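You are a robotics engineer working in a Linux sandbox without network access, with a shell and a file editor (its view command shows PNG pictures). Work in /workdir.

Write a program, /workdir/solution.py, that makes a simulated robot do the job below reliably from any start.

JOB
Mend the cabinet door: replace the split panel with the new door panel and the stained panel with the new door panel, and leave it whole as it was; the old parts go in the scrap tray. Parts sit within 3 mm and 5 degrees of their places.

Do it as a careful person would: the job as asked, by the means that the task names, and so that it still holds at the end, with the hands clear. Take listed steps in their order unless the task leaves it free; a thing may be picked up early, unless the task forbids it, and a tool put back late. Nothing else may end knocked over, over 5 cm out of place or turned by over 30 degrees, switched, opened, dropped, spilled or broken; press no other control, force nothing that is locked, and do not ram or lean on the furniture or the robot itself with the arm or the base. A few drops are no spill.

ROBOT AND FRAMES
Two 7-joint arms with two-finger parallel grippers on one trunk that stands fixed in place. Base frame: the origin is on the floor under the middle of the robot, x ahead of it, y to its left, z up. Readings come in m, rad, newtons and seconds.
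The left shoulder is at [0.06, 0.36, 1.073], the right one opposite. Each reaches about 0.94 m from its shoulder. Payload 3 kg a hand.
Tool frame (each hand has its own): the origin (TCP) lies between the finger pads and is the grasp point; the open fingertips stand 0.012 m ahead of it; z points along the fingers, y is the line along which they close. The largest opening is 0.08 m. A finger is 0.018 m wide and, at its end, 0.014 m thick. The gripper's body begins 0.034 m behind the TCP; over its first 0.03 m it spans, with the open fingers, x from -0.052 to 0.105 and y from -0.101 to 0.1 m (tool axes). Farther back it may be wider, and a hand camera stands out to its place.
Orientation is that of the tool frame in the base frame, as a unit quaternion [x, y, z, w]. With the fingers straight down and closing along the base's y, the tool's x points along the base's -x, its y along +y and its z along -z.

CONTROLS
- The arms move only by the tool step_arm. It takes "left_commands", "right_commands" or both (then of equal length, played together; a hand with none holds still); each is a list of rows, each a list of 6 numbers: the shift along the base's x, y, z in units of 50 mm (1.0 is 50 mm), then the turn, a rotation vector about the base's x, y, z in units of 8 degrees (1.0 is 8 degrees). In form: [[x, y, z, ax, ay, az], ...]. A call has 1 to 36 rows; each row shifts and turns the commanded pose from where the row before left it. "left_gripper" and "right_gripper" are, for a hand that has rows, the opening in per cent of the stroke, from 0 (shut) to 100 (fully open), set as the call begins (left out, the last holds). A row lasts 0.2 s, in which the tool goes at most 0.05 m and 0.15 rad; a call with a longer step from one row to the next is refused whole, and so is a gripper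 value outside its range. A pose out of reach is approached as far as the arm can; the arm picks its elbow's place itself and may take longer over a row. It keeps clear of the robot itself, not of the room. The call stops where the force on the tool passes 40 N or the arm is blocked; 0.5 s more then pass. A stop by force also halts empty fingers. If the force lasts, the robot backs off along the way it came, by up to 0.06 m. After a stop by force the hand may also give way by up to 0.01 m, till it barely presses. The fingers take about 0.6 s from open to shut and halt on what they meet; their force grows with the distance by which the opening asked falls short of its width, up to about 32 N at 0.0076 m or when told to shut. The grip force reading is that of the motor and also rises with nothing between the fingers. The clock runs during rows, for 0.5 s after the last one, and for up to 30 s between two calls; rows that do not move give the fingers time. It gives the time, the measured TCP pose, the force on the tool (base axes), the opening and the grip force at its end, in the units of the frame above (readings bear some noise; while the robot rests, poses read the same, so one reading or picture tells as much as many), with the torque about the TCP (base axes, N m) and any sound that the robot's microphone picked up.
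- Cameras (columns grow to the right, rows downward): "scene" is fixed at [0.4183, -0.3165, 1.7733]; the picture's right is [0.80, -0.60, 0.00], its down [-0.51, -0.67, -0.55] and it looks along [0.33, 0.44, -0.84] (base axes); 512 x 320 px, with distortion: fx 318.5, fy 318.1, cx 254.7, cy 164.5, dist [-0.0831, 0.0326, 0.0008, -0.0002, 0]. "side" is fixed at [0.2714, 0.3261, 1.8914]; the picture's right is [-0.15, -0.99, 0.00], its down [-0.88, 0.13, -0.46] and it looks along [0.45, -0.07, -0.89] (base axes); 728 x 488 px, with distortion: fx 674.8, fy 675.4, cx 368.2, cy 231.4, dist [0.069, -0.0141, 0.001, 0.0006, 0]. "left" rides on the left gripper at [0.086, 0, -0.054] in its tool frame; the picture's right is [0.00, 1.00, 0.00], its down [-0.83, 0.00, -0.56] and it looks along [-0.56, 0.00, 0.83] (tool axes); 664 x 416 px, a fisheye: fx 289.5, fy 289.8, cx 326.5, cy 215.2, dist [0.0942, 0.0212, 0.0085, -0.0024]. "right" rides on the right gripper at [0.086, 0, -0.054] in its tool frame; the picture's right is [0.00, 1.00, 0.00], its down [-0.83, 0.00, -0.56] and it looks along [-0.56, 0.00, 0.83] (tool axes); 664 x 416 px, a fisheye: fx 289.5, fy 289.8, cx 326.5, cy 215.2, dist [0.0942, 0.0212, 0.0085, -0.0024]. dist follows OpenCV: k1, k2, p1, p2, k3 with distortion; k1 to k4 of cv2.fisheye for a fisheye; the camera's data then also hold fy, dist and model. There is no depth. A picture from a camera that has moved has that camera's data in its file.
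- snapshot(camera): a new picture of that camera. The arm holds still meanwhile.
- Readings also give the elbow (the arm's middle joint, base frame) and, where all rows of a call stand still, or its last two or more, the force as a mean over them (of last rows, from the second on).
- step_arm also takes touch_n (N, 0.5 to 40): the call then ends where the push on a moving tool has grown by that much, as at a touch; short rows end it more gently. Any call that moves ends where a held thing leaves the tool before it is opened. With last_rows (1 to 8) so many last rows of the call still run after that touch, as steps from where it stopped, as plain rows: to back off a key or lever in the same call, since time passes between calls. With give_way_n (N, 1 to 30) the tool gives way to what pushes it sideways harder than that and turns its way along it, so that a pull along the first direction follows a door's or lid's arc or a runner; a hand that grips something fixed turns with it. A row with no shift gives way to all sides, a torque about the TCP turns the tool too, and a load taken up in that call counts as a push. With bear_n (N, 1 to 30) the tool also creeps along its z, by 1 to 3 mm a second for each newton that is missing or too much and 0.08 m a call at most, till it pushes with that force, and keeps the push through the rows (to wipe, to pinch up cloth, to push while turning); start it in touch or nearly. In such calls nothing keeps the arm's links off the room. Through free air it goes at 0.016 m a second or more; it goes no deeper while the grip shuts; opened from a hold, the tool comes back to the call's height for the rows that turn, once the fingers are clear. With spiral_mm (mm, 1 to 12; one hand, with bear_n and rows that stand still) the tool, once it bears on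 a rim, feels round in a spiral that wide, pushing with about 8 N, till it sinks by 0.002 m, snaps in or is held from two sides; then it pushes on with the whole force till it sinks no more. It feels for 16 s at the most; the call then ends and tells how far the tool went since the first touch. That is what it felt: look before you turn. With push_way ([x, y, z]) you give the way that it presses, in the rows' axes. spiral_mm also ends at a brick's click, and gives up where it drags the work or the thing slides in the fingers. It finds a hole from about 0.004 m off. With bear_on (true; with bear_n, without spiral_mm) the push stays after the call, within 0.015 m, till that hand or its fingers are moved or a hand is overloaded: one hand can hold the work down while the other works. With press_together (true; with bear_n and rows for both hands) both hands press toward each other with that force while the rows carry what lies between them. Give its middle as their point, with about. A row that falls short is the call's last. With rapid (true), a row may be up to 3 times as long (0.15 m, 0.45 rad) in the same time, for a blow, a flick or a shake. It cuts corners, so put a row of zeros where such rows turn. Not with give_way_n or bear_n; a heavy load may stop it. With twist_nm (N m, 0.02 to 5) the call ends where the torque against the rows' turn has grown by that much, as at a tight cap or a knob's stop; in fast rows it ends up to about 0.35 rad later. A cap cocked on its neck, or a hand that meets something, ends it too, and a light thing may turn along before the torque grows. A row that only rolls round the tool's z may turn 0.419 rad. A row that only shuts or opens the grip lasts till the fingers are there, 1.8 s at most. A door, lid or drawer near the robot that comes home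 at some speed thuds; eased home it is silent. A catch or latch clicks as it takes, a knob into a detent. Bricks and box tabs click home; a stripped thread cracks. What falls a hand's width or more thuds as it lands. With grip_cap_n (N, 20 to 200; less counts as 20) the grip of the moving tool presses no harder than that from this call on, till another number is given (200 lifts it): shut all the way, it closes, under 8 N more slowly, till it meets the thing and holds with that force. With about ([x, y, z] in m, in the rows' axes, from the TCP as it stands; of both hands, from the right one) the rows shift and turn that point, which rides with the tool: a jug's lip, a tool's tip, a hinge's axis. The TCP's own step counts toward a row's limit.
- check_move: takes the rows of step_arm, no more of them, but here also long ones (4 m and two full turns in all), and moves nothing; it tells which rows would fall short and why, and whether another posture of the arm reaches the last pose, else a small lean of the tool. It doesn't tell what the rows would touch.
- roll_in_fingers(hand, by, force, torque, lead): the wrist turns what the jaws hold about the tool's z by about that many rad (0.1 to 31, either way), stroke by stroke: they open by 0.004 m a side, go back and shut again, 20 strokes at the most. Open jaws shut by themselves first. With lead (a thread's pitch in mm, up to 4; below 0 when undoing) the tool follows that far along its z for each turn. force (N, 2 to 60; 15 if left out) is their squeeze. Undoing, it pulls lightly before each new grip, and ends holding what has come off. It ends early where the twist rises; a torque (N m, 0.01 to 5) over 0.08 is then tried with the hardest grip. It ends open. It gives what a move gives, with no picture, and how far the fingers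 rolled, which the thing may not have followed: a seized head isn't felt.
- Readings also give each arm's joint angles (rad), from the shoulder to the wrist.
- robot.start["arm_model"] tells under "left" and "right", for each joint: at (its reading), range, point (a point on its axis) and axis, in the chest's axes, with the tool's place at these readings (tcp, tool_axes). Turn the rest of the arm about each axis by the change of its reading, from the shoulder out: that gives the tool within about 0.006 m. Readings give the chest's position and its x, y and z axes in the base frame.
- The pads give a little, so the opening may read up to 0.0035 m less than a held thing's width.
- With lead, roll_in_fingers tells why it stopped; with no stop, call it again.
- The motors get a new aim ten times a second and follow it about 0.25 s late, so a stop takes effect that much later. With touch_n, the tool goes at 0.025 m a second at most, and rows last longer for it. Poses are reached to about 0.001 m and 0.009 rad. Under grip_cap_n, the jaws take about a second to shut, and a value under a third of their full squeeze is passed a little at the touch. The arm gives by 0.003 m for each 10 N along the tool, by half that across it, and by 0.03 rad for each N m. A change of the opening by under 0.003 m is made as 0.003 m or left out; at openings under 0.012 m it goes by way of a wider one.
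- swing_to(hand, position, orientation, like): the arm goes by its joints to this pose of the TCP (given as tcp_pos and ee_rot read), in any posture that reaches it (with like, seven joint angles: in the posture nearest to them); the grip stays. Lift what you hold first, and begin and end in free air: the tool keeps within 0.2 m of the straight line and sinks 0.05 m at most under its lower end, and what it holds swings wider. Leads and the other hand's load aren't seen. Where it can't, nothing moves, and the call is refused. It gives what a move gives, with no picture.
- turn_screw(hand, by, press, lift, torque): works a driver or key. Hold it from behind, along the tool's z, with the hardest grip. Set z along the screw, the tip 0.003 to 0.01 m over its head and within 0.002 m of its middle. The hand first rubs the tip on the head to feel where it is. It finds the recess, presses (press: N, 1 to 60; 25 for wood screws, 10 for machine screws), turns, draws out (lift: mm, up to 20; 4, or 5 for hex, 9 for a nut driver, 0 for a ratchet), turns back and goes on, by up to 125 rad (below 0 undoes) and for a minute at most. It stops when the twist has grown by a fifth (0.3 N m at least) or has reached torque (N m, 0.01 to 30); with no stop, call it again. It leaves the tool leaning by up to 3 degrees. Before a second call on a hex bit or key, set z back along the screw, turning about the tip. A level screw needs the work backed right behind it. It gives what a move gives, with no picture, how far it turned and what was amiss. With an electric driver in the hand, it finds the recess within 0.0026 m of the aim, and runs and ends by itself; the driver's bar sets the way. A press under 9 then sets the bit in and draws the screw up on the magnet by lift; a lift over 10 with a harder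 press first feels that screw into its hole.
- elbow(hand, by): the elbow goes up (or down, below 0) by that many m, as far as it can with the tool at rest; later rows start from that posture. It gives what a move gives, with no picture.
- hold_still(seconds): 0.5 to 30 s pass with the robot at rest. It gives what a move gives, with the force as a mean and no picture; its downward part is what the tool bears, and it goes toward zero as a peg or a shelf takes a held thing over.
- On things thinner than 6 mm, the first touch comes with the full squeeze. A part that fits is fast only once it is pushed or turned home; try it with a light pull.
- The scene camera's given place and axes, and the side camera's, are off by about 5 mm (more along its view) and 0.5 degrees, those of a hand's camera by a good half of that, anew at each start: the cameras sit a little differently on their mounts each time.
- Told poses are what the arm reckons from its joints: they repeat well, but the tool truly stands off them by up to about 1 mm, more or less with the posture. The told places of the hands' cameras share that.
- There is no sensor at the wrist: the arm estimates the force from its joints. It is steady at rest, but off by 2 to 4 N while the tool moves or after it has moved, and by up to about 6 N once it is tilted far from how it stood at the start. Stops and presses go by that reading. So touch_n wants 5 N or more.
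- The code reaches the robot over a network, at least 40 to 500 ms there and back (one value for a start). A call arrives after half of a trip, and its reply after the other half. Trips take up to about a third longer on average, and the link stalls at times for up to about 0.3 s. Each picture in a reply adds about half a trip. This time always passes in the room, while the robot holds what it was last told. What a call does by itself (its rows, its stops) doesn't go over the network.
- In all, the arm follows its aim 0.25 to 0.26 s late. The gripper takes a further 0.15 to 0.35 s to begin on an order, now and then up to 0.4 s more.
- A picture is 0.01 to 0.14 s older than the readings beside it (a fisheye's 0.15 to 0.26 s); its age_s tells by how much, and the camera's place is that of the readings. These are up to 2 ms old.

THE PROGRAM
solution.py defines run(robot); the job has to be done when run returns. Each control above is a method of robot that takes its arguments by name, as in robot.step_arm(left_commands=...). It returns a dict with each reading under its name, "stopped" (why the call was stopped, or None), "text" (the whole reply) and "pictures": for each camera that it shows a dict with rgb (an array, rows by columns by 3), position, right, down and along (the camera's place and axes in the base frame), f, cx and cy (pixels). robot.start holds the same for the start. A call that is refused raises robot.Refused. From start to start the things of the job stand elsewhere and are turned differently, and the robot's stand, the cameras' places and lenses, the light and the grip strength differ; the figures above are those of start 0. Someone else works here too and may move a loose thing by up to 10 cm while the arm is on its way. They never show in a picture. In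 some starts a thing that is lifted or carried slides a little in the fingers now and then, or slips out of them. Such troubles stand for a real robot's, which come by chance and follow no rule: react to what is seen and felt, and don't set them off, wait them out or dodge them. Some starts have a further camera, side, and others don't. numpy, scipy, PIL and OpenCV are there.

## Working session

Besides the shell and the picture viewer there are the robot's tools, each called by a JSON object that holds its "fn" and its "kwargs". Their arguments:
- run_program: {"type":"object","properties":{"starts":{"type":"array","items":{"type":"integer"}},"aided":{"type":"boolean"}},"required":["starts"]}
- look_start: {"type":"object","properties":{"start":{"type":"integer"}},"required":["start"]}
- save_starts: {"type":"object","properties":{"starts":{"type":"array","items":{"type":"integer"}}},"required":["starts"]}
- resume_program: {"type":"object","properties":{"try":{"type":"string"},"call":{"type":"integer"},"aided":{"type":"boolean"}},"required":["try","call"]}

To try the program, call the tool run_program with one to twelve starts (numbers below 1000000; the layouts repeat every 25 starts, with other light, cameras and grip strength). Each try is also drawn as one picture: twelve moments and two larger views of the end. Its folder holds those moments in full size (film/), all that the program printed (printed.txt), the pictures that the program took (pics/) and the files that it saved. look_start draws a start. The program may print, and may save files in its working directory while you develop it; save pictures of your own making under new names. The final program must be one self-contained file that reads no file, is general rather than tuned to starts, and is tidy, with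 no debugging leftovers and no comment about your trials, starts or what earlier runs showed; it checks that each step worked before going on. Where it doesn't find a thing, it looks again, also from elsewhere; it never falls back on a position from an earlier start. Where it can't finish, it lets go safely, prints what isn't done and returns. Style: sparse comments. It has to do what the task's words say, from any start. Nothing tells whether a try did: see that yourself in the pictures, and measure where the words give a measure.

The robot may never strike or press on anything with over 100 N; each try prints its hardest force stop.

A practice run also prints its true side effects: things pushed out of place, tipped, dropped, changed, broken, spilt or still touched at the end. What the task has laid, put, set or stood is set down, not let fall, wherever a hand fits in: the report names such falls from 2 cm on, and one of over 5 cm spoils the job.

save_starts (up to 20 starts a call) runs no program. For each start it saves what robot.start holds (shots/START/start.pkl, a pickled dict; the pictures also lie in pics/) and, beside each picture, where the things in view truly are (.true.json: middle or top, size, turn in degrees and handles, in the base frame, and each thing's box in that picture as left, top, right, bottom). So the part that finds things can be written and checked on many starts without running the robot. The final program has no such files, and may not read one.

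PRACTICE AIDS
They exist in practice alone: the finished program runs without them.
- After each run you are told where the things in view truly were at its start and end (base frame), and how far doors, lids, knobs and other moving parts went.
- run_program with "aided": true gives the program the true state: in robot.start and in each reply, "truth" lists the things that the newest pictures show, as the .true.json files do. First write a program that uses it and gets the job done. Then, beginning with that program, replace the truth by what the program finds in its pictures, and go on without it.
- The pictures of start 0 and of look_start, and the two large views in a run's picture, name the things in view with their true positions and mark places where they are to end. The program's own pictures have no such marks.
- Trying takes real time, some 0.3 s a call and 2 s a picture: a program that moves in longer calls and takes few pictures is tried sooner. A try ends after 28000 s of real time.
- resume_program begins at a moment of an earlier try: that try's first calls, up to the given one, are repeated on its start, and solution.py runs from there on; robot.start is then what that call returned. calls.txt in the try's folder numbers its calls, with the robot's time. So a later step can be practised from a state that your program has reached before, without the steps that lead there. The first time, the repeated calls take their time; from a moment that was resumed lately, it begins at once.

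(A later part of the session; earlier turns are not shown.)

View /workdir/runs/081_start141/film.png

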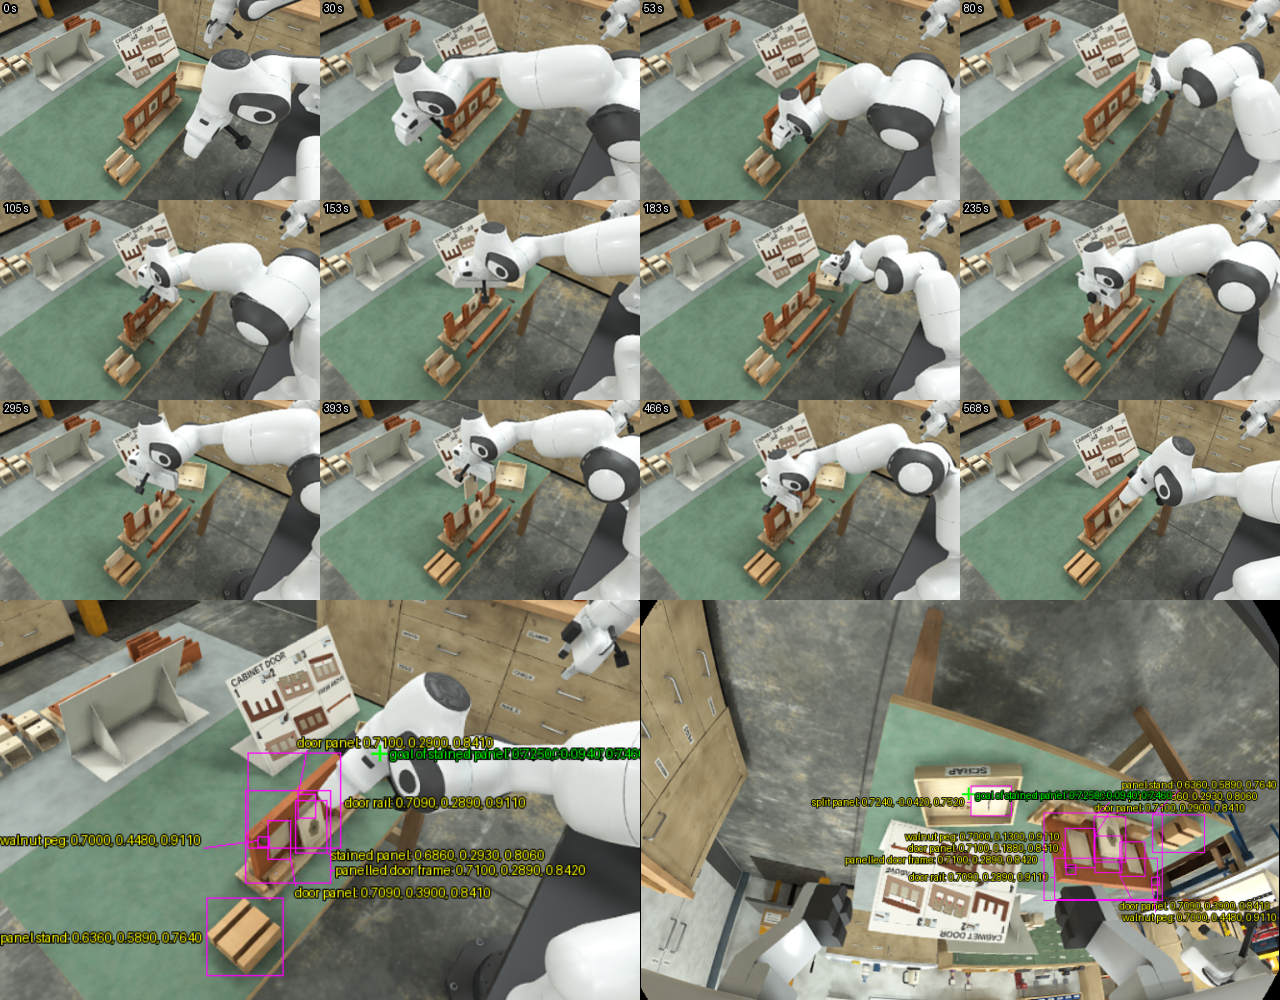

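View /workdir/runs/081_start152/film.png

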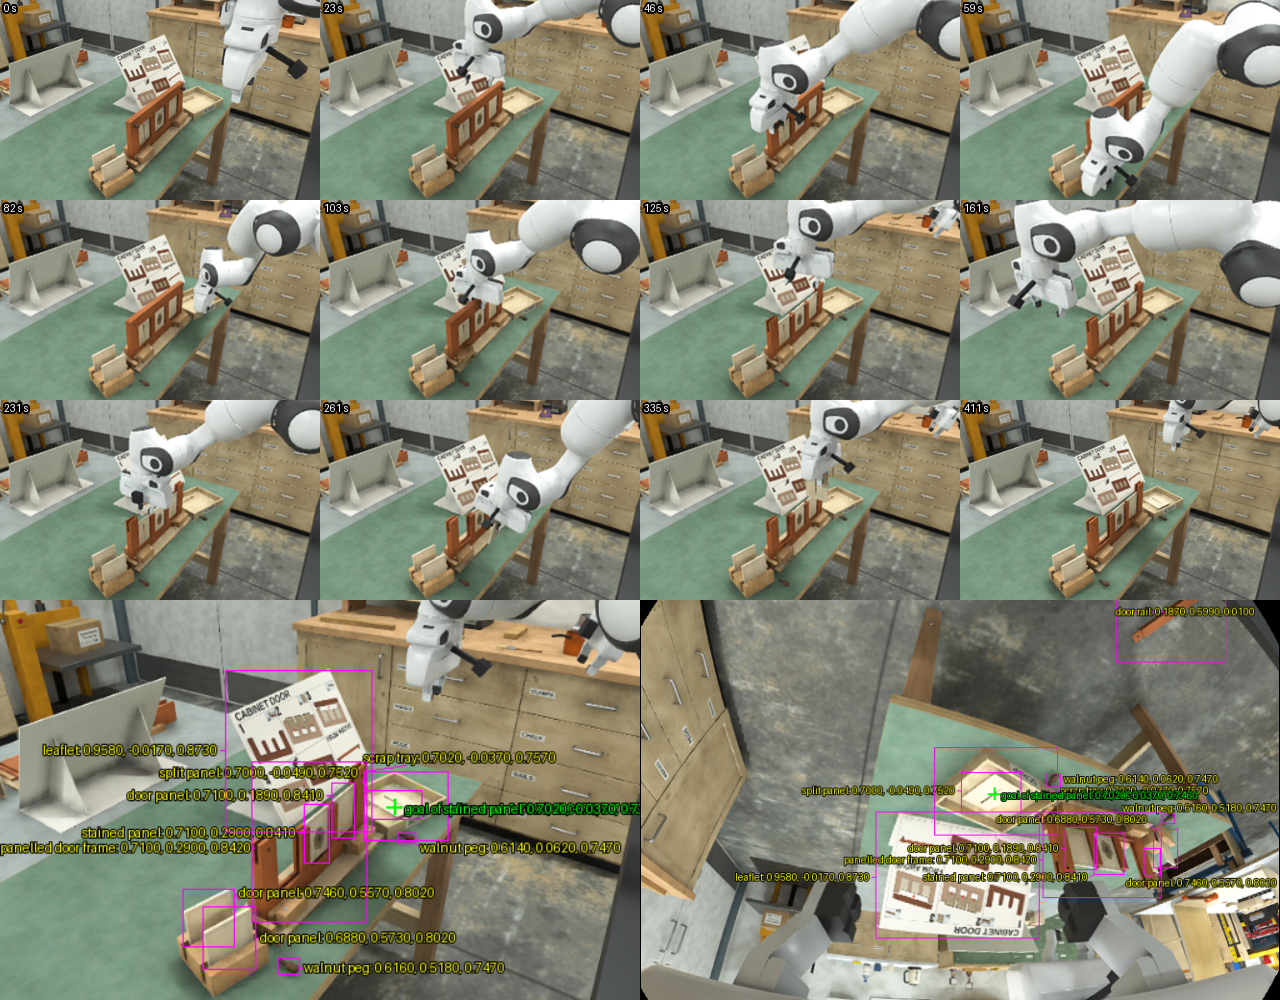

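```bash
cd /workdir && cp solution.py bak/v5c/final_solution.py && cat src/f_job.py
```

```text
# ---------------------------------------------------------------- the job

LEAN = 30
SWAY = (0.0012, 0, 0), (0, 0.0012, 0)


class Job(Retriever):
    def persist(self, step, *arguments):
        """Carry a step out, from wherever an earlier attempt left things."""
        self.blocked, self.leeway = [], 0.004
        for attempt in range(8):
            try:
                if not self.held:
                    self.work_with(self.cell.left)
                return step(*arguments, attempt)
            except Miss as miss:
                note('MISS', step.__name__, miss)
                last = miss
        raise Trouble(last)

    def aside(self, attempt):
        """A different small offset for each attempt at a narrow fit."""
        return 0.0012 * np.array([(0, 0), (0.5, -1), (-0.5, 1), (0, 0), (-1, -0.5), (1, 0.5), (0, -2), (0, 2)][attempt])

    def find_damage(self, attempt):
        """The seats of the split and the stained panel."""
        view = self.look_at_front((0, 0.04, -0.04)[attempt % 3])
        marks = [marking(view, panel) for panel in self.panels]
        note('marks', np.round(marks, 3), 'door', mm(self.door), 'mounts', mm(self.arm.mount.pose), mm(self.eye.mount.pose))
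        sound, split, stained = np.argsort(marks)
        if not marks[sound] < MARKED < marks[split]:
            raise Miss("the damaged panels cannot be told from the sound one")
        self.blemishes = {panel: blemish(view, panel) for panel in self.panels}
        return split, stained

    # Opening the door

    def in_hole(self, peg):
        if peg is not self.held:
            self.find(peg)
            x, y, z = carry(inv(self.frame.pose @ PEG_SEATS[self.pegs.index(peg)]), peg.pose[:3, 3])
            peg.rest_on(self.frame if x > -0.02 and np.hypot(y, z) < 0.006 else None)
        return peg.base is self.frame

    def draw_peg(self, peg, attempt):
        if self.in_hole(peg):
            self.grasp(peg)
            if not self.shove(self.door @ PEG_SEATS[self.pegs.index(peg)] @ shift(-0.032), pace=0.003):
                self.let_go(self.frame)
                raise Miss("a peg does not come out")
        self.pick(peg)
        self.set_down()

    def lift_rail(self, attempt):
        self.find(self.rail)
        if self.held or self.rail.pose[2, 3] > self.bench[2, 3] + 0.07:
            self.pick(self.rail)
            self.set_down()

    def line_up(self, seat, attempt, ways=(0, 180)):
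        """Bring the held part over its seat and measure it there. Gives its pose when seated."""
        part = self.held

        def fitting():
            return self.facings(part, seat, inv(part.local), self.arm.gap, ways=ways)

        facing = (fitting() + [np.eye(4)])[0]
        self.bring(raised(self.door @ seat @ facing, self.clear_height(part, self.door @ seat, 0.028)))
        if not self.inspect(attempt):
            raise Miss("the held part cannot be made out")
        if not any(np.allclose(T, facing) for T in fitting()):
            self.set_down()
            self.leeway = 0.006
            raise Miss("the part had shifted in the fingers")
        return self.frame.pose @ seat @ facing

    def scrap_places(self, half):
        """Where the foot of a panel with these half sizes can go in the tray, the best place first."""
        tray = self.tray.pose @ turn("z", 180 * (self.tray.pose[0, 0] < 0))
        taken = np.array([carry(inv(tray), p.pose[:3, 3])[1] for p in self.panels if p.base is self.tray])
        rows = sorted((0.047, 0, -0.047, 0.024, -0.024), key=lambda y: np.maximum(0, 0.09 - abs(y - taken)).sum())
        for yaw, y, x in product((0, -10, -20, 10, 20), rows, (0.066, 0.058, 0.035)):
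            foot = shift(x, y, TRAY_FLOOR + 0.012 * any(abs(y - taken) < 0.042 + half[1])) @ turn("z", yaw)
            if (abs(carry(foot, lattice((0, -2 * half[2] - 0.01), (-half[1], half[1]), 0))) < (0.082, 0.095, 1)).all():
                yield tray @ foot

    def lay_down_path(self, foot, local, height, low):
        """Tool poses: with the panel leaning on its foot, then as the open lower finger lets it sink."""
        path = [foot @ shift(z=0.002) @ turn("y", -LEAN) @ shift(z=height / 2) @ inv(local)]
        start = inv(foot) @ path[0]
        ledge = carry(start, [0, 0.04 * np.sign(-start[0, 1]), PAD_Z[0]])
        radius, first = np.hypot(ledge[0], ledge[2]), np.arctan2(-ledge[0], ledge[2])
        for angle in np.linspace(first, np.arccos(low / radius), 4)[1:]:
            path.append(foot @ shift(-radius * np.sin(angle) - ledge[0], 0, radius * np.cos(angle) - ledge[2]) @ start)
        pivot = foot @ shift(-radius * np.sin(angle), 0, radius * np.cos(angle))
        overhang = max(height - radius, 0)
        return path + [pivot @ shift(-0.013 - overhang, 0, 0.002) @ turn("y", 7) @ inv(pivot) @ path[-1]]

    def hanging_panel(self):
        """A box round the held panel, about in line with the fingers: its pose in the hand and its half sizes."""
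        twins = [self.held.local @ T for T in turns((0, 180), "x", (0, 90, 180, 270))]
        local = min(twins, key=lambda T: T[2, 2] - self.arm.side * T[0, 1])
        tip = np.degrees(np.arcsin(local[2, 1]))
        local = local @ turn("x", tip - np.clip(tip, -8, 8))
        return local, abs(inv(local) @ self.held.local)[:3, :3] @ PANEL_HALF

    def carry_low(self):
        """Carry the held panel along the door's front, just above the bench and behind the rail."""
        def lane(y, height):
            local, half = self.hanging_panel()
            return self.bench @ shift(-0.092, y, height) @ turn("y", -13) @ shift(z=half[2]) @ inv(local)

        panel, first = self.held, np.clip(carry(inv(self.bench), self.held.pose[:3, 3])[1], -0.11, 0.03)
        self.approach(self.rail, lambda: [lane(first, 0.065)])
        for height in 0.012, 0.026:
            path = [lane(y, height) for y in np.linspace(first, -0.11, 9)]
            if all(self.suits(T, self.arm.gap, margin=0.004) and self.room_for(panel, T @ panel.local) > 0.004
                   for T in path):
                note('lane', height)
                if self.arm.move(path[0], pace=0.005, touch_n=8):
                    self.arm.travel(path[-1], pace=0.03)
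                self.check_grip()
                break
        self.go(lane(-0.25, 0.066))

    def scrap_plan(self):
        """The tool's path that lays the held panel in the tray, and where the panel will then lie."""
        local, half = self.hanging_panel()
        for stretch, low, foot in product((0.7, 0.71), (0.029, 0.033, 0.04, 0.05), list(self.scrap_places(half))):
            path = self.lay_down_path(foot, local, 2 * half[2], low)
            if (all(self.arm.reaches(T, stretch) for T in path + [raised(path[0], 0.08)])
                    and all(self.room_at(T, 0.08, ignore=self.panels) > 0.002 for T in path)):
                note('locate scrap', low, mm(inv(self.tray.pose) @ foot), stretch)
                lying = foot @ shift(0.0145 - half[2], 0, PANEL_HALF[0]) @ turn("y", -90)
                return path, lying @ inv(local) @ self.held.local
        raise Trouble("the scrap tray is out of reach")

    def shows_in_tray(self, panel):
        """Search a picture of the tray's floor for an old panel's blemish."""
        before, view = panel.pose, self.look()
        places = [self.tray.pose @ shift(x, y, 0.014) @ turn("z", yaw) @ turn("y", 90)
                  for x, y, yaw in mesh((-0.036, 0.036, 7), (-0.06, 0.06, 11), range(0, 180, 15))]
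        for panel.pose in sorted(places,
                                 key=lambda place: apart(place, before)[0] - 0.2 * abs(place[:3, 2] @ before[:3, 2])):
            if self.recognise(panel, [view]) > 0.92:
                note('match tray', round(self.recognise(panel, [view]), 2), mm(inv(before) @ panel.pose)[:3])
                return True
        note('locate tray: not in it')
        panel.pose = before
        return False

    def in_tray(self, panel):
        if panel not in self.things:
            self.go(shift(*self.tray.pose[:3, 3]) @ shift(-0.13, 0.05, 0.2) @ DOWN, 0.08)
            if self.shows_in_tray(panel):
                self.things.append(panel)
        self.find(panel)
        if self.within_tray(panel):
            panel.rest_on(self.tray)
        return panel.base is self.tray

    def scrap(self, index, attempt):
        def hover():
            return [raised(self.scrap_plan()[0][0], 0.065)]

        panel, seat = self.panels[index], PANEL_SEATS[index]
        if panel.base is None and not attempt:
            self.lose(panel)
        if self.in_tray(panel):
            return
        self.pick(panel)
        if np.linalg.norm((panel.pose - self.door @ seat)[:2, 3]) < 0.02:
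            self.inspect(attempt)
        if carry(inv(self.bench), panel.pose[:3, 3])[1] > -0.18:
            self.carry_low()
        self.approach(self.tray, hover)
        if self.arm is self.cell.left and (attempt or self.held_gap < 0.008) and self.inspect(attempt):
            self.go(*hover())
        arm, (path, lying) = self.arm, self.scrap_plan()
        if arm.move(raised(path[0], 0.012), pace=0.01, touch_n=8):
            arm.move(path[0], pace=0.002, touch_n=6)
        self.check_grip()
        note('feed tray', round(1000 * (arm.pose[2, 3] - path[0][2, 3]), 1))
        if arm.pose[2, 3] > path[0][2, 3] + 0.03:
            arm.travel(raised(path[0], 0.08), pace=0.01)
            raise Miss("the panel does not come down in the tray")
        self.release(panel)
        for opening in 0.03, 0.055, 0.08:
            arm.move(opening=opening, wait=1)
        arm.move(*path[1:], pace=0.004, touch_n=10, wait=2)
        arm.travel(raised(arm.aim, 0.09), pace=0.02)
        panel.pose = lying
        if not self.shows_in_tray(panel):
            self.lose(panel)
        if not self.in_tray(panel):
            raise Miss("an old panel is not in the tray")

    # Closing it

    def settle(self, seat, goal, height, slack):
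        """Let go of the held part if it is down in its seat; otherwise take it out again."""
        part = self.held
        short = part.pose[2, 3] - goal[2, 3]
        note('feed short', round(short * 1000, 1))
        if short > slack:
            self.shove(raised(part.pose, height - short), pace=0.005)
            raise Miss("the part caught on its way in")
        if self.arm.gap > 0.03:  # The lower fingertip lets the rail down in front of the panels.
            self.arm.grip(self.arm.gap + 0.008)
            back = self.arm.aim @ shift(z=-0.014)
            self.arm.move(back, raised(back, -0.018), pace=0.003, touch_n=8)
        self.let_go(self.frame)
        part.local = seat

    def seated(self, part, seat, view):
        """Whether a view of the door's front shows a part down in its seat."""
        score = best_fit(part, [self.frame.pose @ raised(seat, height) for height in (0, 0.007, 0.016)],
                         lambda: share(fit([(view, part)], {part: (0, 0.5, 4, 2, 0, 0)}, self.things)))
        proud = part.points()[:, 2].max() - Thing(part.solids, seat, self.frame).points()[:, 2].max()
        note('seated', round(score, 2), mm(inv(seat) @ part.local), round(1000 * proud, 1))
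        if score < 0.35:
            self.lose(part)
        return score >= 0.35 and proud < 0.0035

    def fit_panel(self, panel, index, attempt):
        seat = PANEL_SEATS[index]
        self.pick(panel, seat)
        goal, side = self.line_up(seat, attempt), np.sign(seat[1, 3])
        # The panel's foot passes the stile's top, the muntins' tops and the end of the stile's slot.
        entries = [(0.149, 0.141, 0), (0.113, 0.106, 0.0003), (0.106, 0.098, -0.0008)] if side else [(0.113, 0.104, 0)]
        aim, path = shift(*self.aside(attempt)) @ goal, []
        for top, bottom, y in entries:
            first, last = shift(0, side * y, top) @ aim, shift(0, side * y, bottom) @ aim
            path += [first] + wiggle(first, last, *SWAY)
        self.arm.travel(raised(path[0], 0.005) @ inv(panel.local), pace=0.01)
        self.shove(*path, raised(aim, -0.0015), pace=0.003, touch_n=9)
        self.settle(seat, goal, entries[0][0] + 0.005, 0.0045)
        if not self.seated(panel, seat, self.look_at_front(seat[1, 3])):
            raise Miss("a new panel is not down in its seat")
        panel.local = seat

    def fit_rail(self, attempt):
        rail = self.rail
        self.pick(rail, RAIL_SEAT)
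        as_before = rail.pose[:3, 1] @ self.heading.pose[:3, 1] > 0
        goal = self.line_up(RAIL_SEAT, attempt, (0, 180) if as_before else (180, 0))
        aim = shift(self.aside(attempt)[0]) @ self.frame.pose @ RAIL_SEAT
        facing, short = inv(self.frame.pose @ RAIL_SEAT) @ goal, 0.028 * (self.arm.gap > 0.03)

        def pose(y, height, tilt):
            return aim @ shift(0, y, height) @ turn("x", tilt) @ facing

        # One end goes in first and is drawn against its stile, which lines the other end up.
        self.arm.travel(pose(0.003, 0.059, 3) @ inv(rail.local), pace=0.01)
        if self.shove(*wiggle(pose(0.003, 0.055, 3), pose(0.003, 0.046, 3), *SWAY),
                      pose(0.003, 0.042, 3), pace=0.002, touch_n=9):
            self.shove(pose(-0.0018, 0.042, 3), pace=0.0006, touch_n=6)
            y = carry(inv(aim), rail.pose[:3, 3])[1] - 0.0005
            note('rail y', round(y * 1000, 1))
            self.shove(*wiggle(pose(y, 0.042, 3), pose(y, 0.035, 0), SWAY[0], (0, 0, 0)),
                       pose(y + 0.0005, short - 0.0015, 0), pace=0.002, touch_n=12)
        self.gauge([self.look()])
        self.settle(RAIL_SEAT, raised(goal, short), 0.06 - short, 0.002)
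        if not self.seated(rail, RAIL_SEAT, self.look_at_front()):
            raise Miss("the rail is not down in its seat")
        rail.local = RAIL_SEAT
        if self.heading.pose[1, 1] < 0 and attempt < 6:
            raise Miss("the rail went in the wrong way round")

    def start_peg(self, peg):
        """Take a peg from the bench and push it into its hole as far as the grip will. True if it snapped home."""
        arm, seat = self.arm, PEG_SEATS[self.pegs.index(peg)]
        self.pick(peg)
        if apart(peg.local, inv(PEG_GRIP))[1] > 20:
            self.set_down()
            raise Miss("a peg had to be taken anew")
        self.bring(self.door @ seat @ shift(-0.036))
        self.gauge([self.look()])
        hole = self.frame.pose @ seat

        def depth():
            return carry(inv(hole), peg.pose[:3, 3])[0]

        def along(distance):
            return shift(*distance * hole[:3, 0]) @ peg.pose

        arm.travel(hole @ shift(-0.025) @ inv(peg.local), pace=0.006)
        self.shove(*wiggle(hole @ shift(-0.022), hole @ shift(-0.011), SWAY[1], (0, 0, 0.0012)),
                   hole @ shift(-0.008), pace=0.002, touch_n=9)
        for _ in range(2):
            if depth() < -0.0105:
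                arm.move(wait=2, bear_n=9, spiral_mm=3, push_way=hole[:3, 0].tolist())
        self.check_grip()
        note('peg depth', round(depth() * 1000, 1))
        if depth() < -0.0115:
            self.shove(along(-0.032 - depth()), pace=0.004)
            raise Miss("a peg does not enter its hole")
        self.shove(along(0.003 - depth()), pace=0.0015, touch_n=12)
        snapped = arm.heard("snap")
        note('snap', snapped)
        self.shove(along(-0.0015), pace=0.003)
        self.let_go(self.frame)
        return snapped

    def fit_peg(self, peg, attempt):
        arm, seat = self.arm, PEG_SEATS[self.pegs.index(peg)]
        snapped = not self.in_hole(peg) and self.start_peg(peg)
        above = raised(self.door @ seat @ PEG_GRIP, 0.055)
        self.go(above, 0.036)
        # The side of the shut fingers presses it home.
        home, back = self.frame.pose @ seat @ shift(-0.029, 0, 0.003), self.standing_out(peg, self.look()) + 0.008
        self.go(home @ shift(-back, 0, 0.03) @ DOWN, 0)
        if arm.move(home @ shift(-back) @ DOWN, pace=0.004, touch_n=8):
            arm.move(home @ shift(0.009) @ DOWN, pace=0.0015, touch_n=min(28 + 5 * attempt, 38))
            snapped |= arm.heard("snap")
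            note('snap', arm.heard("snap"))
        arm.travel(home @ shift(-back, 0, 0.01) @ DOWN, pace=0.005)
        self.go(above, 0.036)
        if self.standing_out(peg, self.look()) > (0.0015 if snapped or attempt > 1 else 0):
            raise Miss("a peg does not go home")

    def check_door(self, attempt):
        view = self.look_at_front((0, 0.04, -0.04)[attempt % 3], 0.14)
        marks = [marking(view, Thing(PANEL, self.frame.pose @ seat)) for seat in PANEL_SEATS]
        note('marks', np.round(marks, 3))
        if max(marks) > MARKED:
            raise Miss("a panel in the door does not look sound")

    def steps(self):
        """The job's steps, as (what it is, method, arguments)."""
        split, stained = self.persist(self.find_damage)
        first, second = sorted(self.spares, key=lambda p: p.pose[0, 3])
        return [("draw the first peg", self.draw_peg, self.pegs[0]),
                ("draw the second peg", self.draw_peg, self.pegs[1]),
                ("lift the rail off", self.lift_rail),
                ("scrap the split panel", self.scrap, split),
                ("fit the first new panel", self.fit_panel, first, split),
                ("scrap the stained panel", self.scrap, stained),
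                ("fit the second new panel", self.fit_panel, second, stained),
                ("put the rail back", self.fit_rail),
                ("put the first peg back", self.fit_peg, self.pegs[0]),
                ("put the second peg back", self.fit_peg, self.pegs[1]),
                ("check the door", self.check_door)]

    def can_wait(self, step, *arguments):
        """Whether a step that is held up may be left till the others are done."""
        return not self.held and (step == self.fit_peg or step == self.scrap and not self.panels[arguments[0]].base)

    def mend(self):
        steps, waiting = [("find the parts and mend the door",)], 0
        try:
            self.persist(self.survey)
            steps = self.steps()
            while steps:
                try:
                    self.persist(*steps[0][1:])
                    steps, waiting = steps[1:], 0
                except Trouble:
                    note('MISS waits', __import__('sys').exc_info()[1])
                    if waiting + 1 == len(steps) or not self.can_wait(*steps[0][1:]):
                        raise
                    steps, waiting = steps[1:] + steps[:1], waiting + 1
        except Trouble as trouble:
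            self.stand_down()
            print(f"Stopped because {trouble}. Not done: {', '.join(step[0] for step in steps)}.")


def run(robot):
    Job(robot).mend()
```

```bash
cd /workdir; sed -n 38,62p runs/081_start152/calls.txt | cut -c1-260
```

```text
38 82.1 s step_arm
39 82.2 s snapshot
40 85.2 s step_arm
41 86.8 s step_arm
42 88.6 s step_arm
43 90.6 s step_arm
44 90.7 s snapshot
45 96.3 s step_arm
46 96.5 s snapshot
47 98.1 s step_arm
48 100.9 s step_arm
49 102.9 s step_arm
50 105.8 s step_arm
51 108.8 s step_arm
52 110.7 s step_arm
53 111.9 s step_arm
54 115.6 s step_arm
55 115.7 s snapshot
56 119.0 s step_arm
57 119.1 s snapshot
58 125.1 s step_arm
59 125.2 s snapshot
60 134.2 s step_arm
61 134.3 s snapshot
62 147.9 s step_arm
```

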